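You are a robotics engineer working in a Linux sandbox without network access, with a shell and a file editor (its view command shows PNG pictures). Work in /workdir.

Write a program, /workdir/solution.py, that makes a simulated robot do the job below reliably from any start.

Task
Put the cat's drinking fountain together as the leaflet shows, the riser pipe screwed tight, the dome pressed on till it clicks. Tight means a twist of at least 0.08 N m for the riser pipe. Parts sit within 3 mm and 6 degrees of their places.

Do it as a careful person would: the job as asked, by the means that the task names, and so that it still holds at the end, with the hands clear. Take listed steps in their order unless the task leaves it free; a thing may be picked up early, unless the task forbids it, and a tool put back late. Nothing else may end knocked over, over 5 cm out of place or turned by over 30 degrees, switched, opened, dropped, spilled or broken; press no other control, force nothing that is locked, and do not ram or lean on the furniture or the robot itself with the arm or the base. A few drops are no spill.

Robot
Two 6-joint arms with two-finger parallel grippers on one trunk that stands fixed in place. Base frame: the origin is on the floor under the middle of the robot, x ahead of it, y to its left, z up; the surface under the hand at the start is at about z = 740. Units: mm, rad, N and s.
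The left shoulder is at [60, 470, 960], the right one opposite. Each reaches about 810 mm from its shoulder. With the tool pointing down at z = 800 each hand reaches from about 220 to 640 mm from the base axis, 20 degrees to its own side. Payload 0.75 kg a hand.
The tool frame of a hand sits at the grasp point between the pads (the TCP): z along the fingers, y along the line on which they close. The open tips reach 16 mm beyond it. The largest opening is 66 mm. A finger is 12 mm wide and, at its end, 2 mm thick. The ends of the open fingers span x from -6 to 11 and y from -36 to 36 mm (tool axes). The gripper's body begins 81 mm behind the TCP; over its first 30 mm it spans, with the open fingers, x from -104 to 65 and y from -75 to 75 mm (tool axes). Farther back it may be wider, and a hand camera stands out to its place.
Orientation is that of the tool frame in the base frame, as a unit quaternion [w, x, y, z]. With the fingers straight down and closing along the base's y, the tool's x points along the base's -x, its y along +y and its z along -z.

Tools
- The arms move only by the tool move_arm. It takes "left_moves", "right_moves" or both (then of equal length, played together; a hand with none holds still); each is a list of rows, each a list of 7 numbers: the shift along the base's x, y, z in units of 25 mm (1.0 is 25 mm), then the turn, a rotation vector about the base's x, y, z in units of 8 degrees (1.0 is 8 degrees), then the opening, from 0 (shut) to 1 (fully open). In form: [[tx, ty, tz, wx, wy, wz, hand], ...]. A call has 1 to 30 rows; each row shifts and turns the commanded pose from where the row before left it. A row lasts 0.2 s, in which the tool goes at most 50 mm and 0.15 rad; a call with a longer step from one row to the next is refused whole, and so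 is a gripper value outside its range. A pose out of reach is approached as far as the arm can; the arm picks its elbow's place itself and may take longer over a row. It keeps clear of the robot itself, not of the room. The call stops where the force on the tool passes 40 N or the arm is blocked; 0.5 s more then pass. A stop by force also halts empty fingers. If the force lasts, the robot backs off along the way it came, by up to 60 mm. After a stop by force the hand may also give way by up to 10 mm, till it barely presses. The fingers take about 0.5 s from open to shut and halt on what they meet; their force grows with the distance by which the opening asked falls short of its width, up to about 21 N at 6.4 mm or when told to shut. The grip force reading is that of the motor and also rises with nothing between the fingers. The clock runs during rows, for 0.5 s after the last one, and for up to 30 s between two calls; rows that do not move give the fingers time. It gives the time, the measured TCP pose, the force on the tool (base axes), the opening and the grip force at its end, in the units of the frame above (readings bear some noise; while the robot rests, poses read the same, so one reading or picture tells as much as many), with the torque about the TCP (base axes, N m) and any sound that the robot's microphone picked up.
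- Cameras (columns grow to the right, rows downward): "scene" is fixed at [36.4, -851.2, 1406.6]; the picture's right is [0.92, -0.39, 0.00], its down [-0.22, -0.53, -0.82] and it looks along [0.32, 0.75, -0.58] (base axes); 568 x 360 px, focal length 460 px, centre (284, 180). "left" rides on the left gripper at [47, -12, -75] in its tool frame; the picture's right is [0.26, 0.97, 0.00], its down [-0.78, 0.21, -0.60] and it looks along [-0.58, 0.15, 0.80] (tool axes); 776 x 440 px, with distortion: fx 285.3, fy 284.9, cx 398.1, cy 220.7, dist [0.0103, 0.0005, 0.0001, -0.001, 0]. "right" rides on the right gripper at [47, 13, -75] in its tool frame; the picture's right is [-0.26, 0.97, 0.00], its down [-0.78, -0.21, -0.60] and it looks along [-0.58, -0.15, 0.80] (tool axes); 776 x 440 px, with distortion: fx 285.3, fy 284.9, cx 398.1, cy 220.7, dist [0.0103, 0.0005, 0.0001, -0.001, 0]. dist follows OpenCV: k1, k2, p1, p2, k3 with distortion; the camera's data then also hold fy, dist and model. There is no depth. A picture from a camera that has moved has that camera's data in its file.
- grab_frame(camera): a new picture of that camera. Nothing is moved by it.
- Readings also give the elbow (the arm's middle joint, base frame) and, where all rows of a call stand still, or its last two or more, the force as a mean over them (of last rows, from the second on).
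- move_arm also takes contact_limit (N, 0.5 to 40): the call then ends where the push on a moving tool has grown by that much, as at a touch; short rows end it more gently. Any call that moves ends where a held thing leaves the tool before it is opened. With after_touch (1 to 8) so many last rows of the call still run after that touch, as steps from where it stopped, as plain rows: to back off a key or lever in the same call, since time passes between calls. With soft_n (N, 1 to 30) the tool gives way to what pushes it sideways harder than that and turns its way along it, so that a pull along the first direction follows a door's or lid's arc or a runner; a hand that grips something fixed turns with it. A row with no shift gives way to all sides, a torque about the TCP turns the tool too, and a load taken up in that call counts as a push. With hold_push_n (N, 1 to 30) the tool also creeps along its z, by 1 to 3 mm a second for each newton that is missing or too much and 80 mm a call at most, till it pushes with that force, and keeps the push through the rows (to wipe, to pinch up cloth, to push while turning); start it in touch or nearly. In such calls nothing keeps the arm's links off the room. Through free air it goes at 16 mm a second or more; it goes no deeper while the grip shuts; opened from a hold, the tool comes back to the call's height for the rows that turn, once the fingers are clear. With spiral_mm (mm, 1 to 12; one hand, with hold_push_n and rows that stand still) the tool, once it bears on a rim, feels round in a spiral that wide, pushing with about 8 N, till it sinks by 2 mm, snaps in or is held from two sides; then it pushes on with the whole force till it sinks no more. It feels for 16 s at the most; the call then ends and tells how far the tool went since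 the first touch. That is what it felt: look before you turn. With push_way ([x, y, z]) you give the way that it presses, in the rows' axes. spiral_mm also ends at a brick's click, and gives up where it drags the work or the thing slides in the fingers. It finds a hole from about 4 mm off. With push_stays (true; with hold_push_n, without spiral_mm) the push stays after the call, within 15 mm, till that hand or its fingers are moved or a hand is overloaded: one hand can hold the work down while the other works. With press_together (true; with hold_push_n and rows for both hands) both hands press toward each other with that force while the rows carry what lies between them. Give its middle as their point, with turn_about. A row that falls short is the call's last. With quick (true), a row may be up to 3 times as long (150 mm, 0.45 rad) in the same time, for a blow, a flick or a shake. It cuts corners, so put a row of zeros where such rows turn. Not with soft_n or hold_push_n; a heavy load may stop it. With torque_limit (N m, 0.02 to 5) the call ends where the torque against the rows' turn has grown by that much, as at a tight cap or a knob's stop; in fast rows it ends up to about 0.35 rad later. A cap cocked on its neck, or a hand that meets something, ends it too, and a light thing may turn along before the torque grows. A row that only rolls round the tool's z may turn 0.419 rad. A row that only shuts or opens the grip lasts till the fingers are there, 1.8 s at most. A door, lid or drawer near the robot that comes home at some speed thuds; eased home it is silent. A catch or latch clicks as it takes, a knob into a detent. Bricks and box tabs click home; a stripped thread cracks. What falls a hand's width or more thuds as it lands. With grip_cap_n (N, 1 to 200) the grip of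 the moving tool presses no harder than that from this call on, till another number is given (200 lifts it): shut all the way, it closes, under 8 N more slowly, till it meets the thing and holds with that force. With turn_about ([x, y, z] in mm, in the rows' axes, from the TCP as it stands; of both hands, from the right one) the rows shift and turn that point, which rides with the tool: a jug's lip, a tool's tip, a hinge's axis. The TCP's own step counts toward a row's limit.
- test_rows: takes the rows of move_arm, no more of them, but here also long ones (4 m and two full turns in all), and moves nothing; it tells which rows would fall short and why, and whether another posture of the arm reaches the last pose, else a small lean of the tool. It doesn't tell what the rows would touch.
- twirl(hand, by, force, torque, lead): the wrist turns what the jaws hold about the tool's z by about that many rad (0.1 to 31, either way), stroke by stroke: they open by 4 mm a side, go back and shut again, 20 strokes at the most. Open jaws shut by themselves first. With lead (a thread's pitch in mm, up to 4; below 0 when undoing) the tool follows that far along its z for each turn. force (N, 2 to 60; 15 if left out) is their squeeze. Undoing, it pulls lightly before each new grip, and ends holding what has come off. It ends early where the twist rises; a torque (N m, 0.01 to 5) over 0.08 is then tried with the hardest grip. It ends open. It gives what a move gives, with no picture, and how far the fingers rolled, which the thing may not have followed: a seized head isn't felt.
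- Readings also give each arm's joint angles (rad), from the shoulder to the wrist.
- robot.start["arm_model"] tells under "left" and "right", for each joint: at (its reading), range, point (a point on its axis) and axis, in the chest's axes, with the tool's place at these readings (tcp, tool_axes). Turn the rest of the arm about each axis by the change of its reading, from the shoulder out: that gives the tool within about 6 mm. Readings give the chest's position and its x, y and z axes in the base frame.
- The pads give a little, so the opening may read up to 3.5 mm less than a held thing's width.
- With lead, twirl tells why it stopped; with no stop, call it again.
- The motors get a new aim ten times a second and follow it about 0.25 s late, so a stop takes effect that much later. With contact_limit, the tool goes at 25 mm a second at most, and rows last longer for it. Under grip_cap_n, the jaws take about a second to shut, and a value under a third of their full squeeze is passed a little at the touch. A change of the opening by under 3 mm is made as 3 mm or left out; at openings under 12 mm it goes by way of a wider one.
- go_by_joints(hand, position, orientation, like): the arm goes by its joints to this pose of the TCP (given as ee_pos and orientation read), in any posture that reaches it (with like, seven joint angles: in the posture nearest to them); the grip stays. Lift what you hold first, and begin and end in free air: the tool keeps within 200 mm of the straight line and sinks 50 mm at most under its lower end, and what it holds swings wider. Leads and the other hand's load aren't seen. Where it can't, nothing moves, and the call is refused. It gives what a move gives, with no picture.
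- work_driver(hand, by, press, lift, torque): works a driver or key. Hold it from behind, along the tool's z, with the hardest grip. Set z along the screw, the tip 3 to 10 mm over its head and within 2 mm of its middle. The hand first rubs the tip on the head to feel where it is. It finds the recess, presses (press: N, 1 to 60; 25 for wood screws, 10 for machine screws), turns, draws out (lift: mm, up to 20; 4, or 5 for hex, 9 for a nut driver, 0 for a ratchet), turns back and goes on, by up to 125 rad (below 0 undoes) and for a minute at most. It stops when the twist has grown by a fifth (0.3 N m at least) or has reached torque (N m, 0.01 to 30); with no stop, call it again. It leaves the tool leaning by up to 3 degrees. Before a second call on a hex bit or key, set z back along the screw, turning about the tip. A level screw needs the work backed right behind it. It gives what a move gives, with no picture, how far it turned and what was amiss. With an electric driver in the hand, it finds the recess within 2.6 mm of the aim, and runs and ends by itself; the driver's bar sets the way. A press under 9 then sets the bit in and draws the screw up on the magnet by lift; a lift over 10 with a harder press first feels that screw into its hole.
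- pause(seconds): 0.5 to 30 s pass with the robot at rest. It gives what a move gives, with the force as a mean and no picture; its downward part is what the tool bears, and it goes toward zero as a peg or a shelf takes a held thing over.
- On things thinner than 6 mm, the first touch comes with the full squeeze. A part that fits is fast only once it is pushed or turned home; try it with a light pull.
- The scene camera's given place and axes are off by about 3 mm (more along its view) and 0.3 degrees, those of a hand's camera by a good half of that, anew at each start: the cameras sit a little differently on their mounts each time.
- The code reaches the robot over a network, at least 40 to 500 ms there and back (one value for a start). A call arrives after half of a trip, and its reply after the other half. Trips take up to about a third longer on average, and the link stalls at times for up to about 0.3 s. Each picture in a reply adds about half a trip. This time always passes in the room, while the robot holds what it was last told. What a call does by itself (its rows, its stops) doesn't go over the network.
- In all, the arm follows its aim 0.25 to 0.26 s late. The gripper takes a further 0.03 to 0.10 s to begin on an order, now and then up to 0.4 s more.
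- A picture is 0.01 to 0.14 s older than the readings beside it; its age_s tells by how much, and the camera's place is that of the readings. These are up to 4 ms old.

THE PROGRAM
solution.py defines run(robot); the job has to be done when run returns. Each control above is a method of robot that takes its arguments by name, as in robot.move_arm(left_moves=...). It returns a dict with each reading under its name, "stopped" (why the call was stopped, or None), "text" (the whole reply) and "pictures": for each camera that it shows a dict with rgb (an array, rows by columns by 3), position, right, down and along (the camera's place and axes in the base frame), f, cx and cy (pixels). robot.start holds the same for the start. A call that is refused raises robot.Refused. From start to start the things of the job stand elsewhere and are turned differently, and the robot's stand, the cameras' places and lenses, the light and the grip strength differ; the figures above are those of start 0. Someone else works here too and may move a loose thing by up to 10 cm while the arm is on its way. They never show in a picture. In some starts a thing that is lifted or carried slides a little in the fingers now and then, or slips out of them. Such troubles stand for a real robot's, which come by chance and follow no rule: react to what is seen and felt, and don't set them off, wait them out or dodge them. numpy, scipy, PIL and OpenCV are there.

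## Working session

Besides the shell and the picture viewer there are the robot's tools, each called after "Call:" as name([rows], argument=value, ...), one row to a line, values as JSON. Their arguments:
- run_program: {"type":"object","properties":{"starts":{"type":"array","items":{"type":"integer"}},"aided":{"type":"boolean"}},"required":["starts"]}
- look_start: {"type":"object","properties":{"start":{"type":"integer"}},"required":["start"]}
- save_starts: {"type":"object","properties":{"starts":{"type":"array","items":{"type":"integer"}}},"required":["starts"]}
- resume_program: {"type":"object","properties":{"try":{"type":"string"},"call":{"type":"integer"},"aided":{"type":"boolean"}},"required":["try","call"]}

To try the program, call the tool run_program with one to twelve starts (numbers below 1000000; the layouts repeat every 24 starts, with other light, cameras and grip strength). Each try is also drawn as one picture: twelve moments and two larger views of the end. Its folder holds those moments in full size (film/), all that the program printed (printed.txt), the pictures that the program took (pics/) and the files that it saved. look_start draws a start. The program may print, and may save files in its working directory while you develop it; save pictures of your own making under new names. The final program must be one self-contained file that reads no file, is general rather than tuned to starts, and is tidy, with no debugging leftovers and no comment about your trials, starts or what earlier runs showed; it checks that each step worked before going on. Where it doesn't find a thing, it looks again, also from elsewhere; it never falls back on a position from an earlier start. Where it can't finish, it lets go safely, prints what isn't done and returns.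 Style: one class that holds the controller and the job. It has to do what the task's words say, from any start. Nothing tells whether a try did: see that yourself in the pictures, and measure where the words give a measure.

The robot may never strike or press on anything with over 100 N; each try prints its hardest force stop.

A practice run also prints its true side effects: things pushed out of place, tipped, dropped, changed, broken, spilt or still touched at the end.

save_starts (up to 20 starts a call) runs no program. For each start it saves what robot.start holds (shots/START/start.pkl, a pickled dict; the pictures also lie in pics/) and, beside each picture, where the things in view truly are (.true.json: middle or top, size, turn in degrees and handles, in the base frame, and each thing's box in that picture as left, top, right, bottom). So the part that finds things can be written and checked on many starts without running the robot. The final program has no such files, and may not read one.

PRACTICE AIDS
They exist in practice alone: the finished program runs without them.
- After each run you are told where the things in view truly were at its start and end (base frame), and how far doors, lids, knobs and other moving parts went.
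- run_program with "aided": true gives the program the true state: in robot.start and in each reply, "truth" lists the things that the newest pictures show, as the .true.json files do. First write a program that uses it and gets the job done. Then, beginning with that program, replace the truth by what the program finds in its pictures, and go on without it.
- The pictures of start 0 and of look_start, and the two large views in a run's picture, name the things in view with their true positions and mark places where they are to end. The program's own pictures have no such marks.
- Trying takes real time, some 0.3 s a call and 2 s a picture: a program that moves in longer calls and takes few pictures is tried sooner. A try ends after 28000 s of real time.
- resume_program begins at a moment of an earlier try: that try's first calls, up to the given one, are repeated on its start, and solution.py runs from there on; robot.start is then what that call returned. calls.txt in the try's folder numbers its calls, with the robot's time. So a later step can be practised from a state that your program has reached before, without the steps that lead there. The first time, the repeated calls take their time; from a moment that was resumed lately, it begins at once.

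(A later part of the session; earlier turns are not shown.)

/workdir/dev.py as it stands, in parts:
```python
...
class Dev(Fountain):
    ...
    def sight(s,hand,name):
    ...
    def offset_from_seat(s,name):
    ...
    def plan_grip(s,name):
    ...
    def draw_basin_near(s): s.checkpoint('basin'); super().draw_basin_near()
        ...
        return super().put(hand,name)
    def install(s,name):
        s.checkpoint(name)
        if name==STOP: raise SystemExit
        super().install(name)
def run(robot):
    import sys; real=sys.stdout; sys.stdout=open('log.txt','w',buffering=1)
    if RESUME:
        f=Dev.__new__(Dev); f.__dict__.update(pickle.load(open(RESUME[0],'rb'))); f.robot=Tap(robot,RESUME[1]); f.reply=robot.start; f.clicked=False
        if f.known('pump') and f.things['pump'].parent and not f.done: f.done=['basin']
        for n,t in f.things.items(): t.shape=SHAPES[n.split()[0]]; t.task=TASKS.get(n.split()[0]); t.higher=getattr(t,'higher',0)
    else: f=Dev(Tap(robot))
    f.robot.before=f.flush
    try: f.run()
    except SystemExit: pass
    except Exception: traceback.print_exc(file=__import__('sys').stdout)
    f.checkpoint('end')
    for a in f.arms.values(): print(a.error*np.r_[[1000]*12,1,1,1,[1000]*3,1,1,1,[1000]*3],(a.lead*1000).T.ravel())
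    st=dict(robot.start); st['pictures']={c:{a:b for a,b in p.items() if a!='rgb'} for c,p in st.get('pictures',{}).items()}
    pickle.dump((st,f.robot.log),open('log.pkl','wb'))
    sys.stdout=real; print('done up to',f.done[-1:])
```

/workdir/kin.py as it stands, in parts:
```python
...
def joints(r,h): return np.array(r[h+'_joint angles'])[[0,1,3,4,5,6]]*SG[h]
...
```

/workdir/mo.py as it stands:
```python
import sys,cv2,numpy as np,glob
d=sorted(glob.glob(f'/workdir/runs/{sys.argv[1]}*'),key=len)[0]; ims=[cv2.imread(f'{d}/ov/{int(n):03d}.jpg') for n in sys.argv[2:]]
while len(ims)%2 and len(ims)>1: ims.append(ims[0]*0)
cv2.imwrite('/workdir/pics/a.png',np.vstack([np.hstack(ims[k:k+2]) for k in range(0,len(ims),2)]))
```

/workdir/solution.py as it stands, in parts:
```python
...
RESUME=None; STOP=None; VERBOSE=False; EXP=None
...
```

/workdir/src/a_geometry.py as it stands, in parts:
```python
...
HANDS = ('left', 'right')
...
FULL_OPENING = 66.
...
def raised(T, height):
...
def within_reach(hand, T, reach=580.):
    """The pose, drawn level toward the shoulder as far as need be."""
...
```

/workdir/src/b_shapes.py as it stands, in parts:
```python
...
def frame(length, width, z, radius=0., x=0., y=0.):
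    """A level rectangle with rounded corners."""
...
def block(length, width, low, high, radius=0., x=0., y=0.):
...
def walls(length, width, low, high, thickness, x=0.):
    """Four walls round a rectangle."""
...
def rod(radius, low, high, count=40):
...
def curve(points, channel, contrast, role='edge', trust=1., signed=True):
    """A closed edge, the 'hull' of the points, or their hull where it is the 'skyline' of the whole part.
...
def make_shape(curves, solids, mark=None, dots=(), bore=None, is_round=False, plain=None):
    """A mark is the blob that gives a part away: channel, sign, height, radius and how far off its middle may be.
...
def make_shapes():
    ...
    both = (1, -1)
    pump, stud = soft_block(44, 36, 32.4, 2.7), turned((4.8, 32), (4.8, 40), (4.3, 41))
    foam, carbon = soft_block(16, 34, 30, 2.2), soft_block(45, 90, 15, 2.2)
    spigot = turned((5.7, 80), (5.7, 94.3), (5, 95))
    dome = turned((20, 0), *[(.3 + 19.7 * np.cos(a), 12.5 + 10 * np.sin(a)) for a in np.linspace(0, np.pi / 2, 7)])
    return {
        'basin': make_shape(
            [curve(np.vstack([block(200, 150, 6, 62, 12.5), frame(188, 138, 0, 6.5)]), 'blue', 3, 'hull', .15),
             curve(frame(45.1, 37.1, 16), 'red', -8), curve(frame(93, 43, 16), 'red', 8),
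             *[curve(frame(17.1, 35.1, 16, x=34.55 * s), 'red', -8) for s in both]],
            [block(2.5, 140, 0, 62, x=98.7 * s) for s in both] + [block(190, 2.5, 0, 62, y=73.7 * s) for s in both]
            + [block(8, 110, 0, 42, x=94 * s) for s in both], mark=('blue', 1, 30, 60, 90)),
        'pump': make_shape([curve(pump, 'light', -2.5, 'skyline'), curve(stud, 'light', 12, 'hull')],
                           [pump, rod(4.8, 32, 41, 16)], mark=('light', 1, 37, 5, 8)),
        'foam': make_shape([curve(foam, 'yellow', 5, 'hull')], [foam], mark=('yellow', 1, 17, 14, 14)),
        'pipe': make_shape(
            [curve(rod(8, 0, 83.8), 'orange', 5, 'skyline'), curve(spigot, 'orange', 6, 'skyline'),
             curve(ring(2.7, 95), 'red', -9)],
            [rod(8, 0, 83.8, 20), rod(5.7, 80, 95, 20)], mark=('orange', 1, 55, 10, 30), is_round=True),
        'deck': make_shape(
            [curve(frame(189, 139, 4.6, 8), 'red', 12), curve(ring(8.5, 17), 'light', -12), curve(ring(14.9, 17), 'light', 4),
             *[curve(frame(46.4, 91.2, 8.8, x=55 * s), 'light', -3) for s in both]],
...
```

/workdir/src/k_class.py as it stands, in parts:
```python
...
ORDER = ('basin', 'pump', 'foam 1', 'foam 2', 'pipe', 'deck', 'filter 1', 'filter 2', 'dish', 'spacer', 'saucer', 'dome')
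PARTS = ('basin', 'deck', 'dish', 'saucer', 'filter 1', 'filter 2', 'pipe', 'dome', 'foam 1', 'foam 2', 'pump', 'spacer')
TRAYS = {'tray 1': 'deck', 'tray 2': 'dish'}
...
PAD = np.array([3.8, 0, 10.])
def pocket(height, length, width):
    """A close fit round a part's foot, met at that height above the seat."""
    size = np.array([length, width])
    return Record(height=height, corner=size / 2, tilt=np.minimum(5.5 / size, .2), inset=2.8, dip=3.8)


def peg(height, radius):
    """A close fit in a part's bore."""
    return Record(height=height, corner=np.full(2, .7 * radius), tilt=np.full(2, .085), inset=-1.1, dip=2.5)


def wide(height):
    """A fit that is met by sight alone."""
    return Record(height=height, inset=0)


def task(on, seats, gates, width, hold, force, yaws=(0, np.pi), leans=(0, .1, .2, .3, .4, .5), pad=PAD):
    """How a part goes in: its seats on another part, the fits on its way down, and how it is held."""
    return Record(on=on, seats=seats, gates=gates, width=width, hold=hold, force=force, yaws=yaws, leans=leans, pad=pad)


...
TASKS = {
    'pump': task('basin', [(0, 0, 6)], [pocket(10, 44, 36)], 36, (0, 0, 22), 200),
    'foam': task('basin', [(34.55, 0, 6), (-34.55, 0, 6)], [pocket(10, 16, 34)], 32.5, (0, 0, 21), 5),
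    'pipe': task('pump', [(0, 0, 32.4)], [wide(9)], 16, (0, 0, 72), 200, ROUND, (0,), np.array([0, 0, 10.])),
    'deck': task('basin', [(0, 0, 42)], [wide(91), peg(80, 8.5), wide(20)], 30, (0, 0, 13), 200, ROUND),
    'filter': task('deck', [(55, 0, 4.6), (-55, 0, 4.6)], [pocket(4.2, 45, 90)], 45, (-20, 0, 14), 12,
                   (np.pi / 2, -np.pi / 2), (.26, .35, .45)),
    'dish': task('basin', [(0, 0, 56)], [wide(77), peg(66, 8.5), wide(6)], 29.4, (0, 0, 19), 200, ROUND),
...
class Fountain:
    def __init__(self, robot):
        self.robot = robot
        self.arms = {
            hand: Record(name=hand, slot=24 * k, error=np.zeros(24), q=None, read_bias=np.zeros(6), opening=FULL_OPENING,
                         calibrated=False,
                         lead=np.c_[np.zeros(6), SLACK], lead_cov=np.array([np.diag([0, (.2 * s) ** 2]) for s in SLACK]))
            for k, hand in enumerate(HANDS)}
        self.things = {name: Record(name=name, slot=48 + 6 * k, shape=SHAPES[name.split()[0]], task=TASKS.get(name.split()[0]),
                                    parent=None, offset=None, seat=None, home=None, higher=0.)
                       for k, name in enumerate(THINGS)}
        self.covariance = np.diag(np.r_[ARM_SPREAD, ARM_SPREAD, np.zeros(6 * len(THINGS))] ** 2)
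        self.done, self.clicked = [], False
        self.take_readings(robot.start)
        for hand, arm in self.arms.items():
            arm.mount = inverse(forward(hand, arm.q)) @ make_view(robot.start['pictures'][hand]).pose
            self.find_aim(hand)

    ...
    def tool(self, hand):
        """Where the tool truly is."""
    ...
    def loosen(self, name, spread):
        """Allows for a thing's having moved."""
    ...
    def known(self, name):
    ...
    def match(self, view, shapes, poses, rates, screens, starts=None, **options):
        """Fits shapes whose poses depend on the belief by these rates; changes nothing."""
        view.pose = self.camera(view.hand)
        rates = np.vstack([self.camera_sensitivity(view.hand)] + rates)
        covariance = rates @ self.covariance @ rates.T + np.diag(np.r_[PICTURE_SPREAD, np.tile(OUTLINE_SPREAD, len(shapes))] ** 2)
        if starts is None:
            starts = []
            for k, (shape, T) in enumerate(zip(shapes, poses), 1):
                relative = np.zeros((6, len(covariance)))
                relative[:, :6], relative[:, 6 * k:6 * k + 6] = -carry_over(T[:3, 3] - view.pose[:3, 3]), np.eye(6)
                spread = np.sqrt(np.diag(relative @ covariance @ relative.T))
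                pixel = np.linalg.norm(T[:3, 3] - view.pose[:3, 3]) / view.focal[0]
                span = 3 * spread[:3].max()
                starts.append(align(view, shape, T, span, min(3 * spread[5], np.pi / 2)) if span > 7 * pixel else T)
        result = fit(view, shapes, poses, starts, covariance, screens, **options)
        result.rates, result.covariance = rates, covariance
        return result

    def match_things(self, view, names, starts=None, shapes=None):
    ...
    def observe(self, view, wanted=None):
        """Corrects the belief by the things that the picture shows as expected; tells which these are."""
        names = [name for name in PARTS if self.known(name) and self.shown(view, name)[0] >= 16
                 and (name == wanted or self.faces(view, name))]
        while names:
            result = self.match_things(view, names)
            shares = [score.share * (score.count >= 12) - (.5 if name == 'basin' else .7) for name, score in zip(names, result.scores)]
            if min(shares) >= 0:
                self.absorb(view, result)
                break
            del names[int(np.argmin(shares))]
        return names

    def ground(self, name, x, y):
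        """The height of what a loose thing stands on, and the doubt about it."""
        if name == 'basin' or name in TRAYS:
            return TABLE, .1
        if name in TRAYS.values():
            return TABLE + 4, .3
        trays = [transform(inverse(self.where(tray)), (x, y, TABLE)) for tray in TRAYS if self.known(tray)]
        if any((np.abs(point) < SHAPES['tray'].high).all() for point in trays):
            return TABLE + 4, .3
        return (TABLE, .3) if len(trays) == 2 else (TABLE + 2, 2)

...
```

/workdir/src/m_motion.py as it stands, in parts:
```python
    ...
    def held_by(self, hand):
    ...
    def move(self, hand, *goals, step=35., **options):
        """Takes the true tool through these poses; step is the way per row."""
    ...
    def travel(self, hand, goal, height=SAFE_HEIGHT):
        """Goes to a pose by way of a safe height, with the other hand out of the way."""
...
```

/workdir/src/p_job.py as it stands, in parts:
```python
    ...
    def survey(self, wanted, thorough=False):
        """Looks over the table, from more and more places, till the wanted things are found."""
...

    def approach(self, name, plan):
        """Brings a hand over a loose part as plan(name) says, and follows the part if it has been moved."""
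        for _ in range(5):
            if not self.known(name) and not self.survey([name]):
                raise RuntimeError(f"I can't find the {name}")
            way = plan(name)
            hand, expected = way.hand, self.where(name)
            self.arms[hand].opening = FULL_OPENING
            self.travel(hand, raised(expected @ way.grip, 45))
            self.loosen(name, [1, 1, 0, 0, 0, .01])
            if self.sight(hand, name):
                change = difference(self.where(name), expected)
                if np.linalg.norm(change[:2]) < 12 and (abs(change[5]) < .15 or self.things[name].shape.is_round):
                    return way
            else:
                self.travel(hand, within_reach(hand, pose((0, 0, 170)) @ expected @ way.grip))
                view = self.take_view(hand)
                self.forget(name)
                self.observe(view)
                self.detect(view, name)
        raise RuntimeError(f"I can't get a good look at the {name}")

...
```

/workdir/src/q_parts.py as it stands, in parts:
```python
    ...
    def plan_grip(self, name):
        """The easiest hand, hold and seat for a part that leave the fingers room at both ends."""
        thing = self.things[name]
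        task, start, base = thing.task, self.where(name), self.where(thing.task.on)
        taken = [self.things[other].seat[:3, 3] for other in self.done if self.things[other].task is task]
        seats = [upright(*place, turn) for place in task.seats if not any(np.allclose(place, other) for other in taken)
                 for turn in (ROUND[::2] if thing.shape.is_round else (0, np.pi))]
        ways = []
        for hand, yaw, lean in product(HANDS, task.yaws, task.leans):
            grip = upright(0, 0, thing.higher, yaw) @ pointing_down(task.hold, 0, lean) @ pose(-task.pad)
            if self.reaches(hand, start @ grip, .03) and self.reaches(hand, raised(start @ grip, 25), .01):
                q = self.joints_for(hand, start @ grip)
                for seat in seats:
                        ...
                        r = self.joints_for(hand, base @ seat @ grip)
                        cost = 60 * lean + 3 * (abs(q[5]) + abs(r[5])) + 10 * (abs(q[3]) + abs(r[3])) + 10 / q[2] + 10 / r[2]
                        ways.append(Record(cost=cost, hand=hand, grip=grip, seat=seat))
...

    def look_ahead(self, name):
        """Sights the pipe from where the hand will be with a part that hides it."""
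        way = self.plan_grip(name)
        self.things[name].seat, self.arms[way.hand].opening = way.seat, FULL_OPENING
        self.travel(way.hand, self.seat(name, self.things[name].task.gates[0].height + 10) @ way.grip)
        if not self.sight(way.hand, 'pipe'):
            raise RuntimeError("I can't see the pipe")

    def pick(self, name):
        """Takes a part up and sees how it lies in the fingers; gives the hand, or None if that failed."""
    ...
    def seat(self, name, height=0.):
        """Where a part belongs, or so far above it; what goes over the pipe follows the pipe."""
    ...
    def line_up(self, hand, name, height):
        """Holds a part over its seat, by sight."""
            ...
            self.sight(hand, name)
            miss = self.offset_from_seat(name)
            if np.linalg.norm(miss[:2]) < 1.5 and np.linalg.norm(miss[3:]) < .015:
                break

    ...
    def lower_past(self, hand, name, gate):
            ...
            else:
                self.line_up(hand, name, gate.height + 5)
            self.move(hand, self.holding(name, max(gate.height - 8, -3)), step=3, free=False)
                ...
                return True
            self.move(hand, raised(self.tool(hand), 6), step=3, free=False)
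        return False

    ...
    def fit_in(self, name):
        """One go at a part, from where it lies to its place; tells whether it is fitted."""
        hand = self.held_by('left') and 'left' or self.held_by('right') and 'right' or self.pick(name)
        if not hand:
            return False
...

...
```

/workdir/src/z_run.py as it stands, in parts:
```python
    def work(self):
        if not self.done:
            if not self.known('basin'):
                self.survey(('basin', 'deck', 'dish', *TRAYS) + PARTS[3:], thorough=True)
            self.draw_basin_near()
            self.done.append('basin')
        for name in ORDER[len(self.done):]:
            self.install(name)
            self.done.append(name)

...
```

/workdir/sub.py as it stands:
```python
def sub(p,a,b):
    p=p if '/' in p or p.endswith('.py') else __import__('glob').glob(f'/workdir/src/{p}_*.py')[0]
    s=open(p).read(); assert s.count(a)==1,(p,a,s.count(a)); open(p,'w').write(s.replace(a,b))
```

```bash
cd /workdir && cat > ed.py <<'E'
from sub import sub
sub('b',"""             curve(frame(45.1, 37.1, 16), 'red', -8), curve(frame(93, 43, 16), 'red', 8),
             *[curve(frame(17.1, 35.1, 16, x=34.55 * s), 'red', -8) for s in both]],""",
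"""             curve(frame(45.1, 37.1, 15), 'red', -8), curve(frame(93, 43, 15), 'red', 8),
             *[curve(frame(17.1, 35.1, 15, x=34.55 * s), 'red', -8) for s in both]],""")
sub('b',"""            + [block(8, 110, 0, 42, x=94 * s) for s in both], mark=('blue', 1, 30, 60, 90)),
        'pump': make_shape([curve(pump, 'light', -2.5, 'skyline'), curve(stud, 'light', 12, 'hull')],
                           [pump, rod(4.8, 32, 41, 16)], mark=('light', 1, 37, 5, 8)),""",
"""            + [block(8, 110, 0, 42, x=94 * s) for s in both] + walls(86.2, 37.1, 6, 15, 3)
            + [block(3.4, 37.1, 6, 15, x=24.3 * s) for s in both], mark=('blue', 1, 30, 60, 90)),
        'pump': make_shape(
            [curve(pump, 'light', 1, 'skyline', .5, signed=False)] + 3 * [curve(stud, 'light', 12, 'hull')],
            [pump, rod(4.8, 32, 41, 16)], mark=('light', 1, 37, 5, 8),
            plain=[curve(pump, 'light', -2.5, 'skyline'), curve(stud, 'light', 12, 'hull')]),""")
sub('k',"[pocket(10, 44, 36)]","[pocket(9, 44, 36)]")
sub('k',"[pocket(10, 16, 34)]","[pocket(9, 16, 34)]")
sub('k',"inset=2.8, dip=3.8)","inset=2.8, dip=3.8, back=6)")
sub('k',"inset=-1.1, dip=2.5)","inset=-1.1, dip=2.5, back=6)")
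sub('k','''def wide(height):
    """A fit that is met by sight alone."""
    return Record(height=height, inset=0)''','''def wide(height, back=6):
    """A fit that is met by sight alone; a part that catches is drawn back that far."""
    return Record(height=height, inset=0, back=back)''')
sub('k',"[wide(9)], 16,","[wide(9, back=1)], 16,")
sub('k',"leans=(0, .1, .2, .3, .4, .5), pad=PAD):","leans=(0, .1, .2, .3, .4, .5, .6, -.1, -.2), pad=PAD):")
sub('k',"(np.pi / 2, -np.pi / 2), (.26, .35, .45)),","(np.pi / 2, -np.pi / 2), (.26, .35, .45, .55, .18, .1, 0)),")
sub('k','and how it is held."""','and how it is held; the first lean is the best."""')
sub('q',"cost = 60 * lean + 3 *","cost = 60 * abs(lean - task.leans[0]) + 20 * (lean < task.leans[0]) + 3 *")
sub('q',"""                        cost = 60 * abs(lean - task.leans[0]) + 20 * (lean < task.leans[0]) + 3 * (abs(q[5]) + abs(r[5])) + 10 * (abs(q[3]) + abs(r[3])) + 10 / q[2] + 10 / r[2]
""","""                        cost = (60 * abs(lean - task.leans[0]) + 20 * (lean < task.leans[0])
                                + sum(3 * abs(joints[5]) + 10 * abs(joints[3]) + 10 / joints[2] for joints in (q, r)))
""")
sub('k',"""            starts = []
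            for k, (shape, T) in enumerate(zip(shapes, poses), 1):""","""            starts = []
            for k, (shape, T) in enumerate(zip(shapes, poses), 1):""")
sub('k',"""        result.rates, result.covariance = rates, covariance
""","""        result.rates, result.covariance = rates, covariance
        result.sought = [start is not T for start, T in zip(starts, poses)]
""")
sub('k',"""            shares = [score.share * (score.count >= 12) - (.5 if name == 'basin' else .7) for name, score in zip(names, result.scores)]
""","""            shares = [score.share * (score.count >= 12) - (.5 + .16 * sought if name == 'basin' else .7)
                      for name, score, sought in zip(names, result.scores, result.sought)]
""")
sub('k',"self.done, self.clicked = [], False","self.done, self.clicked, self.witness = [], False, None")
sub('q','''        """Sights the pipe from where the hand will be with a part that hides it."""
        way = self.plan_grip(name)
        self.things[name].seat, self.arms[way.hand].opening = way.seat, FULL_OPENING
        self.travel(way.hand, self.seat(name, self.things[name].task.gates[0].height + 10) @ way.grip)
        if not self.sight(way.hand, 'pipe'):
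            raise RuntimeError("I can't see the pipe")
''','''        """Sights the work with the empty hand, if the other hand saw it last or the part will hide the pipe."""
        way = self.plan_grip(name)
        if way.hand != self.witness:
            self.loosen('basin', [5, 5, 0, 0, 0, .02])
        elif name not in TRAYS.values():
            return
        self.things[name].seat, self.arms[way.hand].opening = way.seat, FULL_OPENING
        T = self.seat(name, self.things[name].task.gates[0].height + 10) @ way.grip
        for height in (903, 940, 970):
            self.travel(way.hand, within_reach(way.hand, raised(T, height - T[2, 3])))
            if self.sight(way.hand, 'pipe' if 'pipe' in self.done else 'basin'):
                return
        raise RuntimeError(f"I can't see where the {name} goes")
''')
sub('q',"""        if name in TRAYS.values():
            self.look_ahead(name)
        way = self.approach(name, self.plan_grip)
""","""        self.find(name)
        self.look_ahead(name)
        self.witness = None
        way = self.approach(name, self.plan_grip)
""")
sub('p','''    def approach(self, name, plan):''','''    def find(self, name):
        if not self.known(name) and not self.survey([name]):
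            raise RuntimeError(f"I can't find the {name}")

    def approach(self, name, plan):''')
sub('p',"""            if not self.known(name) and not self.survey([name]):
                raise RuntimeError(f"I can't find the {name}")
            way = plan(name)""","""            self.find(name)
            way = plan(name)""")
sub('q',"self.line_up(hand, name, gate.height + 5)","self.line_up(hand, name, gate.height + (gate.back - 1 if attempt else 5))")
sub('q',"self.move(hand, raised(self.tool(hand), 6), step=3, free=False)","self.move(hand, raised(self.tool(hand), gate.back), step=3, free=False)")
sub('q',"""                miss = self.offset_from_seat(name)
                return np.linalg.norm(miss[:2]) < 2.5 and abs(miss[2]) < 3 + 2 * (name == 'dome') and np.linalg.norm(miss[3:]) < .06
""","""                self.witness, miss = hand, self.offset_from_seat(name)
                return (np.linalg.norm(miss[:2]) < 2.8 and abs(miss[2]) < 3 + 2 * (name == 'dome')
                        and np.linalg.norm(miss[3:]) < min(.1, 2 / self.things[name].shape.radius))
""")
sub('q',"""        hand = self.held_by('left') and 'left' or self.held_by('right') and 'right' or self.pick(name)
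""","""        hand = self.pick(name)
""")
sub('dev.py',"""    def install(s,name):""","""    def pick(s,name): return s.things[name].parent if s.things[name].parent in HANDS else super().pick(name)
    def work(s):
        if not RESUME: return super().work()
        if not s.done: s.draw_basin_near(); s.done.append('basin')
        for name in ORDER[len(s.done):]: s.install(name); s.done.append(name)
    def install(s,name):""")
sub('dev.py',"f.clicked=False\n","f.clicked=False; f.witness=getattr(f,'witness',None)\n")
sub('z',"""        if not self.done:
            if not self.known('basin'):
                self.survey(('basin', 'deck', 'dish', *TRAYS) + PARTS[3:], thorough=True)
            self.draw_basin_near()
            self.done.append('basin')
        for name in ORDER[len(self.done):]:
""","""        self.survey(('basin', 'deck', 'dish', *TRAYS) + PARTS[3:], thorough=True)
        self.draw_basin_near()
        self.done.append('basin')
        for name in ORDER[1:]:
""")
E
python ed.py && python build.py && sed -n 1,75p runs/032_start2/log.txt | cut -c1-160 | tail -45
```

```text
   [18] right saw basin:190/0.70 dish:74/0.96 saucer:43/1.00 pipe:42/0.88 dome:23/1.00 spacer:42/0.93 S 4 cam [ 0.4  0.3 -0.3 -0.1  0.3 -0.1]
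      truth basin [604.0, 37.0, 771.0] [740.0, 802.0] 157.0 0 err [ 0.2 -1.9 -0. ] 0.2
=== basin at call 18, t 37.1
   [19] right at [ 290.5 -400.6  989.3] miss [ 0.4 -0.6 -0.8 -0.2 -0.2  0. ] gap 65.5 F [4.3, 2.0, 1.8] t 42.1 
   [20] left at [500.5  39.2 852.4] miss [ 2.2  1.3  2.8 -0.3 -0.5  0.2] gap 65.5 F [-10.5, 8.0, 1.6] t 47.7 
   [21] left saw basin:183/0.71 S 4 cam [-0.8 -0.6  0.1 -0.2  0.3  0. ]
   [22] left at [499.9  38.3 820.2] miss [ 0.4  0.7  1.7 -0.2 -0.  -0.2] gap 35.6 F [2.0, -0.9, 1.4] t 50.5 
   [23] NOT SEEN basin
   [24] left grip 30 gap 29.5 0.1
   [25] left at [496.8  39.9 856.2] miss [-1.   0.5 -6.7  0.5  0.7 -0.1] gap 29.5 F [1.3, -1.1, -3.9] t 55.5 
   [26] left at [474.3 144.8 901.5] miss [1.2 0.9 1.5 0.1 0.  0.3] gap 65.5 F [-6.2, 5.9, 0.1] t 60.5 
   [27] left saw basin:258/0.72 deck:273/1.00 filter 1:37/1.00 foam 2:32/0.94 pump:60/0.80 S 5 cam [ 0.1 -0.5 -0.5 -0.   0.1  0. ]
   [28] left at [497.8  37.  850.1] miss [-1.  -1.2  0.4 -0.2 -0.2 -0.1] gap 65.5 F [-10.2, 8.4, 0.5] t 67.0 
   [29] left saw basin:174/0.72 S 1 cam [-0.1  0.1  0.3 -0.   0.   0. ]
   [30] left at [498.2  37.  818.7] miss [-0.7 -0.7  0.2  0.2  0.3 -0.4] gap 35.6 F [0.2, 0.4, 2.5] t 69.7 
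   [31] left saw basin:164/0.49 S 1 cam [-0.  -0.1  0.1  0.  -0.1 -0. ]
   [32] left at [500.1  40.1 799.7] miss [ 0.5  2.6 -4.8  0.1  0.4  0.4] gap 35.6 F [3.9, -3.2, 1.2] t 73.2 
   [33] left at [501.   39.2 803.6] miss [ 1.4  1.7 -1.  -0.1  0.2  0.2] gap 35.6 F [2.4, -2.1, -2.9] t 74.9 
   [34] left at [500.7  39.2 803.8] miss [ 1.1  1.6 -0.7  0.2 -0.   0.2] gap 35.6 F [12.4, -8.8, -4.0] t 76.5 
   [35] left grip 0 gap 4.0 25.6
   [36] left at [249.3  14.5 800.7] miss [10.5  7.1 -3.1  0.6  0.8  1.4] gap 4.0 F [10.1, -5.0, -1.2] t 84.4 
   [37] left at [234.1   9.5 801. ] miss [-4.6  2.2 -2.9  0.8  1.  -0.2] gap 4.0 F [4.4, 0.6, -1.9] t 85.9 
   [38] left grip 30 gap 30.2 0.1
   [39] left at [218.   -0.5 854.8] miss [-0.1 -1.8  2.5 -0.2 -0.1 -0.5] gap 30.2 F [-0.1, 0.1, -4.0] t 89.3 
   [40] left at [329.8  21.8 900.8] miss [ 1.   1.8  0.9  0.6 -0.6  0.1] gap 65.9 F [-4.4, 10.1, -0.5] t 94.5 
   [41] left saw basin:318/0.89 deck:46/0.74 saucer:60/0.95 foam 2:26/0.96 pump:34/0.94 spacer:36/0.92 S 11 cam [-0.7 -0.4  0.8  0.1  0.1 -0.2]
      truth basin [337.0, 20.0, 771.0] [740.0, 802.0] 159.0 0 err [-1.6 -2.3 -0. ] -0.5
      truth pump [535.0, 224.0, 764.0] [744.0, 785.0] -82.0 0 err [-0.9 -2.7  0.1] 0.2
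=== pump at call 41, t 94.5
   plan pump left cost 22 lean 0.0 seat [0. 0. 6.] 0.0 room 18.5 25.4
   [42] left at [538.4 216.6 823.1] miss [ 3.8 -1.2  2.2 -0.1 -0.7  0.3] gap 65.9 F [0.8, -0.8, 1.8] t 101.0 
   [43] left saw deck:246/0.96 foam 2:39/1.00 S 7 cam [-0.5  0.1 -1.2 -0.   0.  -0.1]
   [43] NOT SEEN pump
   [44] left at [535.3 216.8 947.8] miss [ 0.5 -0.9  1.5 -0.  -0.6 -0.2] gap 65.9 F [-0.1, 0.3, -2.7] t 104.5 
   [45] left saw deck:237/1.00 foam 2:28/0.96 S 2 cam [ 0.2  0.1 -0.3  0.1 -0.   0. ]
   [46] left at [ 302.7  269.8 1004.3] miss [ 2.6 -0.2  3.7  0.3  0.1 -0.1] gap 65.9 F [4.9, -3.2, 0.6] t 108.7 
   [47] left saw deck:285/0.98 filter 1:86/0.99 filter 2:47/0.96 foam 1:22/0.95 foam 2:21/0.90 S 1 cam [ 0.1 -0.   0.1 -0.  -0.  -0. ]
   [47] left saw pump:41/0.88 S 0 cam [-0.  0.  0. -0. -0. -0.]
   plan pump left cost 20 lean 0.0 seat [0. 0. 6.] 0.0 room 15.1 25.4
   [48] left at [483.4 259.5 822.3] miss [ 1.2 -1.6  1.2 -0.5 -0.5  0.5] gap 65.9 F [-0.4, -0.2, 2.5] t 114.2 
   [49] left saw deck:149/0.95 filter 1:130/1.00 foam 1:49/1.00 foam 2:50/1.00 S 6 cam [-0.4 -0.2 -0.4 -0.   0.  -0.1]
   [49] left saw pump:102/0.63 S 2 cam [-0.1  0.1  0.2 -0.   0.   0. ]
   [50] left at [481.  261.  787.6] miss [-1.8 -0.4 -2.2  0.2  0.2 -0.2] gap 51.8 F [-3.9, 2.0, 2.3] t 117.2 
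   [51] left saw deck:53/0.96 filter 1:173/1.00 foam 1:54/1.00 foam 2:44/1.00 pump:134/0.76 S 4 cam [-0.  -0.2 -0.1 -0.  -0.  -0. ]
   [52] left at [483.9 260.  776.2] miss [ 1.  -1.2  0.4  0.1 -0.   0.2] gap 51.8 F [-4.7, 3.4, 2.2] t 119.9 
```

```bash
cd /workdir && python mo.py 032_start2 21 23 31 41
```

```text
(no output)
```

Call:
run_program(starts=[9,10,21,6,25,12,13,15,16,17,18,19], aided=true)

```text
start 9: the program ran to its end; ended at 788 s after 415 calls; force stops 0; side effects: none; picture: runs/033_start9/film.png
truly, at the start (base frame, mm): fountain basin middle [530.0, -67.0, 771.0], turned -88.0 degrees; water pump middle [485.0, 124.0, 764.0], turned -82.0 degrees; foam block middle [318.0, 170.0, 755.0], turned -120.0 degrees; foam block middle [417.0, 107.0, 759.0], turned -84.0 degrees; filter deck middle [603.0, 207.0, 752.0], turned -90.0 degrees; carbon filter middle [452.0, 300.0, 751.0], turned -93.0 degrees; carbon filter middle [472.0, 232.0, 751.0], turned -97.0 degrees; drinking dish middle [600.0, -373.0, 757.0], turned -90.0 degrees; spacer middle [472.0, -378.0, 755.0], turned 23.0 degrees; cascade saucer middle [448.0, -301.0, 753.0], turned -90.0 degrees; riser pipe middle [423.0, -395.0, 791.0], turned -90.0 degrees; bubbler dome middle [445.0, -465.0, 755.0], turned -90.0 degrees; filter tray middle [535.0, 207.0, 745.0], turned -90.0 degrees; dish tray middle [535.0, -373.0, 749.0], turned -90.0 degrees
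truly, at the end (base frame, mm): fountain basin middle [300.0, -16.0, 771.0], turned -110.0 degrees; filter deck middle [300.0, -15.0, 790.0], turned -110.0 degrees; carbon filter middle [281.0, -67.0, 794.0], turned -111.0 degrees; carbon filter middle [319.0, 37.0, 794.0], turned 69.0 degrees; drinking dish middle [300.0, -15.0, 809.0], turned -110.0 degrees; cascade saucer middle [300.0, -15.0, 853.0], turned -51.0 degrees; riser pipe middle [300.0, -15.0, 826.0], turned 149.0 degrees; bubbler dome middle [300.0, -15.0, 874.0], turned -90.0 degrees; dish tray middle [535.0, -373.0, 749.0], turned -90.0 degrees; filter tray middle [535.0, 207.0, 745.0], turned -90.0 degrees
done up to ['dome']

start 10: the program ran to its end; ended at 410 s after 224 calls; force stops 0; side effects: none; picture: runs/033_start10/film.png
truly, at the start (base frame, mm): fountain basin middle [559.0, -69.0, 771.0], turned 107.0 degrees; water pump middle [485.0, 124.0, 764.0], turned -82.0 degrees; foam block middle [280.0, 159.0, 755.0], turned 71.0 degrees; foam block middle [417.0, 107.0, 759.0], turned -84.0 degrees; filter deck middle [603.0, 207.0, 752.0], turned -90.0 degrees; carbon filter middle [452.0, 300.0, 751.0], turned -93.0 degrees; carbon filter middle [452.0, 223.0, 751.0], turned -87.0 degrees; drinking dish middle [600.0, -373.0, 757.0], turned -90.0 degrees; spacer middle [481.0, -391.0, 755.0], turned 57.0 degrees; cascade saucer middle [448.0, -301.0, 753.0], turned -90.0 degrees; riser pipe middle [423.0, -395.0, 791.0], turned -90.0 degrees; bubbler dome middle [445.0, -465.0, 755.0], turned -90.0 degrees; filter tray middle [535.0, 207.0, 745.0], turned -90.0 degrees; dish tray middle [535.0, -373.0, 749.0], turned -90.0 degrees
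truly, at the end (base frame, mm): fountain basin middle [317.0, -9.0, 771.0], turned 83.0 degrees; water pump middle [318.0, -9.0, 766.0], turned -97.0 degrees; foam block middle [312.0, -42.0, 761.0], turned 83.0 degrees; foam block middle [322.0, 25.0, 761.0], turned -97.0 degrees; filter deck middle [603.0, 209.0, 752.0], turned -91.0 degrees; carbon filter middle [454.0, 305.0, 751.0], turned -94.0 degrees; carbon filter middle [452.0, 228.0, 751.0], turned -88.0 degrees; drinking dish middle [600.0, -373.0, 757.0], turned -90.0 degrees; spacer middle [481.0, -391.0, 755.0], turned 57.0 degrees; cascade saucer middle [448.0, -301.0, 753.0], turned -90.0 degrees; riser pipe middle [284.0, -55.0, 787.0], turned -38.0 degrees; bubbler dome middle [445.0, -465.0, 755.0], turned -90.0 degrees; dish tray middle [535.0, -373.0, 749.0], turned -90.0 degrees; filter tray middle [535.0, 211.0, 745.0], turned -91.0 degrees
done up to ['foam 2']

start 21: the program ran to its end; ended at 744 s after 419 calls; force stops 0; side effects: none; picture: runs/033_start21/film.png
truly, at the start (base frame, mm): fountain basin middle [568.0, 107.0, 771.0], turned -155.0 degrees; water pump middle [488.0, 302.0, 764.0], turned -81.0 degrees; foam block middle [347.0, 363.0, 755.0], turned 32.0 degrees; foam block middle [420.0, 284.0, 759.0], turned -83.0 degrees; filter deck middle [604.0, 388.0, 752.0], turned -89.0 degrees; carbon filter middle [451.0, 477.0, 751.0], turned -92.0 degrees; carbon filter middle [452.0, 400.0, 751.0], turned -86.0 degrees; drinking dish middle [600.0, -173.0, 757.0], turned -90.0 degrees; spacer middle [483.0, -203.0, 755.0], turned -90.0 degrees; cascade saucer middle [448.0, -101.0, 753.0], turned -90.0 degrees; riser pipe middle [423.0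, -195.0, 791.0], turned -90.0 degrees; bubbler dome middle [445.0, -265.0, 755.0], turned -90.0 degrees; dish tray middle [535.0, -173.0, 749.0], turned -90.0 degrees; filter tray middle [536.0, 386.0, 745.0], turned -89.0 degrees
truly, at the end (base frame, mm): fountain basin middle [322.0, -1.0, 771.0], turned -154.0 degrees; filter deck middle [323.0, 0.0, 790.0], turned -154.0 degrees; carbon filter middle [273.0, -24.0, 794.0], turned -154.0 degrees; carbon filter middle [372.0, 24.0, 794.0], turned -154.0 degrees; drinking dish middle [322.0, 0.0, 809.0], turned 26.0 degrees; spacer middle [323.0, 0.0, 833.0], turned -65.0 degrees; cascade saucer middle [323.0, 0.0, 853.0], turned -65.0 degrees; riser pipe middle [322.0, 0.0, 826.0], turned 112.0 degrees; bubbler dome middle [322.0, 0.0, 874.0], turned -54.0 degrees; filter tray middle [536.0, 386.0, 745.0], turned -89.0 degrees; dish tray middle [531.0, -181.0, 749.0], turned -86.0 degrees
done up to ['dome']

start 6: the program ran to its end; ended at 758 s after 412 calls; force stops 0; side effects: none; picture: runs/033_start6/film.png
truly, at the start (base frame, mm): fountain basin middle [482.0, 11.0, 771.0], turned 0.0 degrees; water pump middle [485.0, 174.0, 764.0], turned -82.0 degrees; foam block middle [329.0, 179.0, 755.0], turned -5.0 degrees; foam block middle [417.0, 157.0, 759.0], turned -84.0 degrees; filter deck middle [603.0, 257.0, 752.0], turned -90.0 degrees; carbon filter middle [452.0, 350.0, 751.0], turned -93.0 degrees; carbon filter middle [452.0, 273.0, 751.0], turned -87.0 degrees; drinking dish middle [600.0, -323.0, 757.0], turned -90.0 degrees; spacer middle [222.0, -290.0, 751.0], turned -90.0 degrees; cascade saucer middle [448.0, -251.0, 753.0], turned -90.0 degrees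; riser pipe middle [423.0, -345.0, 791.0], turned -90.0 degrees; bubbler dome middle [445.0, -415.0, 755.0], turned -90.0 degrees; filter tray middle [535.0, 257.0, 745.0], turned -90.0 degrees; dish tray middle [535.0, -323.0, 749.0], turned -90.0 degrees
truly, at the end (base frame, mm): fountain basin middle [351.0, -6.0, 771.0], turned -3.0 degrees; filter deck middle [352.0, -5.0, 790.0], turned 177.0 degrees; carbon filter middle [408.0, -8.0, 794.0], turned 177.0 degrees; carbon filter middle [297.0, -2.0, 794.0], turned 177.0 degrees; drinking dish middle [352.0, -5.0, 809.0], turned -3.0 degrees; cascade saucer middle [352.0, -5.0, 853.0], turned -63.0 degrees; riser pipe middle [352.0, -5.0, 826.0], turned 134.0 degrees; bubbler dome middle [352.0, -5.0, 874.0], turned -103.0 degrees; dish tray middle [535.0, -323.0, 749.0], turned -90.0 degrees; filter tray middle [535.0, 257.0, 745.0], turned -90.0 degrees
done up to ['dome']

start 25: the program ran to its end; ended at 966 s after 497 calls; force stops 0; side effects: none; picture: runs/033_start25/film.png
truly, at the start (base frame, mm): fountain basin middle [538.0, -28.0, 771.0], turned -173.0 degrees; water pump middle [535.0, 174.0, 764.0], turned -82.0 degrees; foam block middle [323.0, 194.0, 755.0], turned -2.0 degrees; foam block middle [467.0, 157.0, 759.0], turned -84.0 degrees; filter deck middle [653.0, 257.0, 752.0], turned -90.0 degrees; carbon filter middle [502.0, 350.0, 751.0], turned -93.0 degrees; carbon filter middle [502.0, 273.0, 751.0], turned -87.0 degrees; drinking dish middle [660.0, -343.0, 757.0], turned -92.0 degrees; spacer middle [353.0, -323.0, 751.0], turned 94.0 degrees; cascade saucer middle [511.0, -265.0, 753.0], turned -92.0 degrees; riser pipe middle [483.0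, -358.0, 791.0], turned -92.0 degrees; bubbler dome middle [502.0, -429.0, 755.0], turned -92.0 degrees; filter tray middle [585.0, 257.0, 745.0], turned -90.0 degrees; dish tray middle [596.0, -340.0, 749.0], turned -92.0 degrees
truly, at the end (base frame, mm): fountain basin middle [351.0, -11.0, 771.0], turned -174.0 degrees; drinking dish middle [352.0, -10.0, 809.0], turned 6.0 degrees; cascade saucer middle [351.0, -10.0, 853.0], turned -45.0 degrees; riser pipe middle [352.0, -10.0, 826.0], turned 135.0 degrees; bubbler dome middle [352.0, -10.0, 874.0], turned -60.0 degrees; dish tray middle [596.0, -340.0, 749.0], turned -92.0 degrees; filter tray middle [585.0, 257.0, 745.0], turned -90.0 degrees
done up to ['dome']

start 12: the program ran to its end; ended at 697 s after 396 calls; force stops 0; side effects: none; picture: runs/033_start12/film.png
truly, at the start (base frame, mm): fountain basin middle [590.0, -81.0, 771.0], turned -112.0 degrees; water pump middle [535.0, 124.0, 764.0], turned -82.0 degrees; foam block middle [404.0, 217.0, 755.0], turned -176.0 degrees; foam block middle [467.0, 107.0, 759.0], turned -84.0 degrees; filter deck middle [653.0, 207.0, 752.0], turned -90.0 degrees; carbon filter middle [502.0, 300.0, 751.0], turned -93.0 degrees; carbon filter middle [502.0, 223.0, 751.0], turned -87.0 degrees; drinking dish middle [650.0, -373.0, 757.0], turned -90.0 degrees; spacer middle [533.0, -403.0, 755.0], turned -90.0 degrees; cascade saucer middle [498.0, -301.0, 753.0], turned -90.0 degrees; riser pipe middle [473.0, -395.0, 791.0], turned -90.0 degrees; bubbler dome middle [495.0, -465.0, 755.0], turned -90.0 degrees; filter tray middle [585.0, 207.0, 745.0], turned -90.0 degrees; dish tray middle [585.0, -373.0, 749.0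], turned -90.0 degrees
truly, at the end (base frame, mm): fountain basin middle [321.0, -19.0, 771.0], turned -120.0 degrees; filter deck middle [322.0, -19.0, 790.0], turned -120.0 degrees; carbon filter middle [294.0, -67.0, 794.0], turned -120.0 degrees; carbon filter middle [349.0, 29.0, 794.0], turned -119.0 degrees; drinking dish middle [322.0, -19.0, 809.0], turned -120.0 degrees; cascade saucer middle [321.0, -20.0, 853.0], turned -61.0 degrees; riser pipe middle [321.0, -19.0, 826.0], turned 163.0 degrees; bubbler dome middle [321.0, -19.0, 874.0], turned -18.0 degrees; dish tray middle [585.0, -373.0, 749.0], turned -90.0 degrees; filter tray middle [585.0, 207.0, 745.0], turned -90.0 degrees
done up to ['dome']

start 13: the program ran to its end; ended at 790 s after 448 calls; force stops 0; side effects: none; picture: runs/033_start13/film.png
truly, at the start (base frame, mm): fountain basin middle [595.0, 98.0, 771.0], turned -97.0 degrees; water pump middle [535.0, 274.0, 764.0], turned -82.0 degrees; foam block middle [350.0, 322.0, 755.0], turned 117.0 degrees; foam block middle [467.0, 257.0, 759.0], turned -84.0 degrees; filter deck middle [653.0, 357.0, 752.0], turned -90.0 degrees; carbon filter middle [502.0, 450.0, 751.0], turned -93.0 degrees; carbon filter middle [502.0, 373.0, 751.0], turned -87.0 degrees; drinking dish middle [650.0, -223.0, 757.0], turned -90.0 degrees; spacer middle [533.0, -253.0, 755.0], turned -90.0 degrees; cascade saucer middle [498.0, -151.0, 753.0], turned -90.0 degrees; riser pipe middle [473.0, -245.0, 791.0], turned -90.0 degrees; bubbler dome middle [495.0, -315.0, 755.0], turned -90.0 degrees; dish tray middle [585.0, -223.0, 749.0], turned -90.0 degrees; filter tray middle [585.0, 357.0, 745.0], turned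 -90.0 degrees
truly, at the end (base frame, mm): fountain basin middle [324.0, -3.0, 771.0], turned -93.0 degrees; filter deck middle [324.0, -2.0, 790.0], turned -93.0 degrees; carbon filter middle [322.0, -58.0, 794.0], turned -93.0 degrees; carbon filter middle [327.0, 53.0, 794.0], turned 86.0 degrees; drinking dish middle [324.0, -2.0, 809.0], turned -93.0 degrees; cascade saucer middle [324.0, -3.0, 853.0], turned -62.0 degrees; riser pipe middle [324.0, -3.0, 826.0], turned 122.0 degrees; bubbler dome middle [324.0, -3.0, 874.0], turned -73.0 degrees; filter tray middle [585.0, 357.0, 745.0], turned -90.0 degrees; dish tray middle [585.0, -223.0, 749.0], turned -90.0 degrees
done up to ['dome']

start 15: the program ran to its end; ended at 852 s after 498 calls; force stops 0; side effects: none; picture: runs/033_start15/film.png
truly, at the start (base frame, mm): fountain basin middle [522.0, 12.0, 771.0], turned -177.0 degrees; water pump middle [485.0, 224.0, 764.0], turned -82.0 degrees; foam block middle [311.0, 284.0, 755.0], turned -5.0 degrees; foam block middle [417.0, 207.0, 759.0], turned -84.0 degrees; filter deck middle [603.0, 307.0, 752.0], turned -90.0 degrees; carbon filter middle [370.0, 467.0, 747.0], turned -73.0 degrees; carbon filter middle [452.0, 323.0, 751.0], turned -87.0 degrees; drinking dish middle [600.0, -273.0, 757.0], turned -90.0 degrees; spacer middle [483.0, -303.0, 755.0], turned -90.0 degrees; cascade saucer middle [448.0, -201.0, 753.0], turned -90.0 degrees; riser pipe middle [423.0, -295.0, 791.0], turned -90.0 degrees; bubbler dome middle [445.0, -365.0, 755.0], turned -90.0 degrees; dish tray middle [535.0, -273.0, 749.0], turned -90.0 degrees; filter tray middle [535.0, 307.0, 745.0], turned -90.0 degrees
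truly, at the end (base frame, mm): fountain basin middle [332.0, -1.0, 771.0], turned -180.0 degrees; filter deck middle [333.0, -1.0, 790.0], turned 180.0 degrees; carbon filter middle [388.0, -1.0, 794.0], turned 180.0 degrees; carbon filter middle [277.0, 0.0, 794.0], turned 180.0 degrees; drinking dish middle [333.0, 0.0, 809.0], turned 0.0 degrees; spacer middle [332.0, -1.0, 833.0], turned -58.0 degrees; cascade saucer middle [332.0, -1.0, 853.0], turned -58.0 degrees; riser pipe middle [333.0, -1.0, 826.0], turned 118.0 degrees; bubbler dome middle [333.0, -1.0, 874.0], turned -62.0 degrees; filter tray middle [535.0, 307.0, 745.0], turned -90.0 degrees; dish tray middle [535.0, -273.0, 749.0], turned -90.0 degrees
done up to ['dome']

start 16: the program ran to its end; ended at 920 s after 440 calls; force stops 0; side effects: none; picture: runs/033_start16/film.png
truly, at the start (base frame, mm): fountain basin middle [521.0, 12.0, 771.0], turned 82.0 degrees; water pump middle [485.0, 224.0, 764.0], turned -82.0 degrees; foam block middle [281.0, 257.0, 755.0], turned 134.0 degrees; foam block middle [417.0, 207.0, 759.0], turned -84.0 degrees; filter deck middle [603.0, 307.0, 752.0], turned -90.0 degrees; carbon filter middle [452.0, 400.0, 751.0], turned -93.0 degrees; carbon filter middle [447.0, 313.0, 751.0], turned -154.0 degrees; drinking dish middle [608.0, -292.0, 757.0], turned -93.0 degrees; spacer middle [254.0, -240.0, 751.0], turned 155.0 degrees; cascade saucer middle [460.0, -212.0, 753.0], turned -93.0 degrees; riser pipe middle [430.0, -304.0, 791.0], turned -93.0 degrees; bubbler dome middle [448.0, -375.0, 755.0], turned -93.0 degrees; dish tray middle [543.0, -288.0, 749.0], turned -93.0 degrees
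truly, at the end (base frame, mm): fountain basin middle [307.0, 2.0, 771.0], turned 82.0 degrees; filter deck middle [308.0, 3.0, 790.0], turned -98.0 degrees; carbon filter middle [300.0, -53.0, 794.0], turned -98.0 degrees; carbon filter middle [315.0, 57.0, 794.0], turned 82.0 degrees; drinking dish middle [308.0, 3.0, 809.0], turned -98.0 degrees; spacer middle [307.0, 2.0, 833.0], turned 153.0 degrees; cascade saucer middle [307.0, 2.0, 853.0], turned -68.0 degrees; riser pipe middle [307.0, 2.0, 826.0], turned 122.0 degrees; bubbler dome middle [307.0, 2.0, 874.0], turned -79.0 degrees; filter tray middle [535.0, 307.0, 745.0], turned -90.0 degrees; dish tray middle [543.0, -288.0, 749.0], turned -93.0 degrees
done up to ['dome']

start 17: the program ran to its end; ended at 873 s after 442 calls; force stops 0; side effects: none; picture: runs/033_start17/film.png
truly, at the start (base frame, mm): fountain basin middle [542.0, -70.0, 771.0], turned 176.0 degrees; water pump middle [485.0, 124.0, 764.0], turned -82.0 degrees; foam block middle [324.0, 205.0, 755.0], turned -54.0 degrees; foam block middle [417.0, 107.0, 759.0], turned -84.0 degrees; filter deck middle [603.0, 207.0, 752.0], turned -90.0 degrees; carbon filter middle [452.0, 300.0, 751.0], turned -93.0 degrees; carbon filter middle [446.0, 211.0, 751.0], turned 18.0 degrees; drinking dish middle [600.0, -373.0, 757.0], turned -90.0 degrees; spacer middle [463.0, -381.0, 755.0], turned -93.0 degrees; cascade saucer middle [448.0, -301.0, 753.0], turned -90.0 degrees; riser pipe middle [423.0, -395.0, 791.0], turned -90.0 degrees; bubbler dome middle [445.0, -465.0, 755.0], turned -90.0 degrees; filter tray middle [535.0, 207.0, 745.0], turned -90.0 degrees; dish tray middle [535.0, -373.0, 749.0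], turned -90.0 degrees
truly, at the end (base frame, mm): fountain basin middle [323.0, -17.0, 771.0], turned 166.0 degrees; filter deck middle [325.0, -16.0, 790.0], turned 166.0 degrees; carbon filter middle [378.0, -29.0, 794.0], turned 166.0 degrees; carbon filter middle [271.0, -3.0, 794.0], turned 166.0 degrees; drinking dish middle [324.0, -16.0, 809.0], turned -14.0 degrees; spacer middle [324.0, -16.0, 833.0], turned -48.0 degrees; cascade saucer middle [324.0, -16.0, 853.0], turned -45.0 degrees; riser pipe middle [324.0, -17.0, 826.0], turned 145.0 degrees; bubbler dome middle [324.0, -16.0, 874.0], turned -19.0 degrees; dish tray middle [535.0, -373.0, 749.0], turned -90.0 degrees; filter tray middle [535.0, 207.0, 745.0], turned -90.0 degrees
done up to ['dome']

start 18: the program ran to its end; ended at 715 s after 412 calls; force stops 0; side effects: none; picture: runs/033_start18/film.png
truly, at the start (base frame, mm): fountain basin middle [535.0, 17.0, 771.0], turned 83.0 degrees; water pump middle [485.0, 224.0, 764.0], turned -82.0 degrees; foam block middle [362.0, 320.0, 755.0], turned 97.0 degrees; foam block middle [417.0, 207.0, 759.0], turned -84.0 degrees; filter deck middle [603.0, 307.0, 752.0], turned -90.0 degrees; carbon filter middle [452.0, 400.0, 751.0], turned -93.0 degrees; carbon filter middle [452.0, 323.0, 751.0], turned -87.0 degrees; drinking dish middle [600.0, -273.0, 757.0], turned -90.0 degrees; spacer middle [483.0, -303.0, 755.0], turned -90.0 degrees; cascade saucer middle [448.0, -201.0, 753.0], turned -90.0 degrees; riser pipe middle [423.0, -295.0, 791.0], turned -90.0 degrees; bubbler dome middle [445.0, -365.0, 755.0], turned -90.0 degrees; filter tray middle [535.0, 307.0, 745.0], turned -90.0 degrees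; dish tray middle [535.0, -273.0, 749.0], turned -90.0 degrees
truly, at the end (base frame, mm): fountain basin middle [323.0, -3.0, 771.0], turned 81.0 degrees; filter deck middle [324.0, -2.0, 790.0], turned -99.0 degrees; carbon filter middle [314.0, -57.0, 794.0], turned -99.0 degrees; carbon filter middle [332.0, 52.0, 794.0], turned 81.0 degrees; drinking dish middle [324.0, -2.0, 809.0], turned -99.0 degrees; spacer middle [323.0, -3.0, 833.0], turned -34.0 degrees; cascade saucer middle [323.0, -3.0, 853.0], turned -69.0 degrees; riser pipe middle [323.0, -3.0, 826.0], turned 120.0 degrees; filter tray middle [535.0, 307.0, 745.0], turned -90.0 degrees; dish tray middle [535.0, -273.0, 749.0], turned -90.0 degrees
done up to ['dome']

start 19: the program ran to its end; ended at 784 s after 417 calls; force stops 0; side effects: none; picture: runs/033_start19/film.png
truly, at the start (base frame, mm): fountain basin middle [531.0, -96.0, 771.0], turned -97.0 degrees; water pump middle [485.0, 124.0, 764.0], turned -82.0 degrees; foam block middle [417.0, 157.0, 759.0], turned -96.0 degrees; foam block middle [417.0, 107.0, 759.0], turned -84.0 degrees; filter deck middle [603.0, 207.0, 752.0], turned -90.0 degrees; carbon filter middle [452.0, 300.0, 751.0], turned -93.0 degrees; carbon filter middle [295.0, 149.0, 747.0], turned 167.0 degrees; drinking dish middle [600.0, -373.0, 757.0], turned -90.0 degrees; spacer middle [483.0, -403.0, 755.0], turned -90.0 degrees; cascade saucer middle [448.0, -301.0, 753.0], turned -90.0 degrees; riser pipe middle [423.0, -395.0, 791.0], turned -90.0 degrees; bubbler dome middle [445.0, -465.0, 755.0], turned -90.0 degrees; filter tray middle [535.0, 207.0, 745.0], turned -90.0 degrees
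truly, at the end (base frame, mm): fountain basin middle [287.0, -26.0, 771.0], turned -98.0 degrees; filter deck middle [288.0, -25.0, 790.0], turned -98.0 degrees; carbon filter middle [295.0, 29.0, 794.0], turned -97.0 degrees; carbon filter middle [281.0, -80.0, 794.0], turned 82.0 degrees; drinking dish middle [287.0, -25.0, 809.0], turned -98.0 degrees; cascade saucer middle [287.0, -27.0, 853.0], turned -38.0 degrees; riser pipe middle [287.0, -26.0, 826.0], turned 151.0 degrees; bubbler dome middle [287.0, -26.0, 874.0], turned -33.0 degrees; dish tray middle [535.0, -373.0, 749.0], turned -90.0 degrees; filter tray middle [535.0, 207.0, 745.0], turned -90.0 degrees
done up to ['dome']
```

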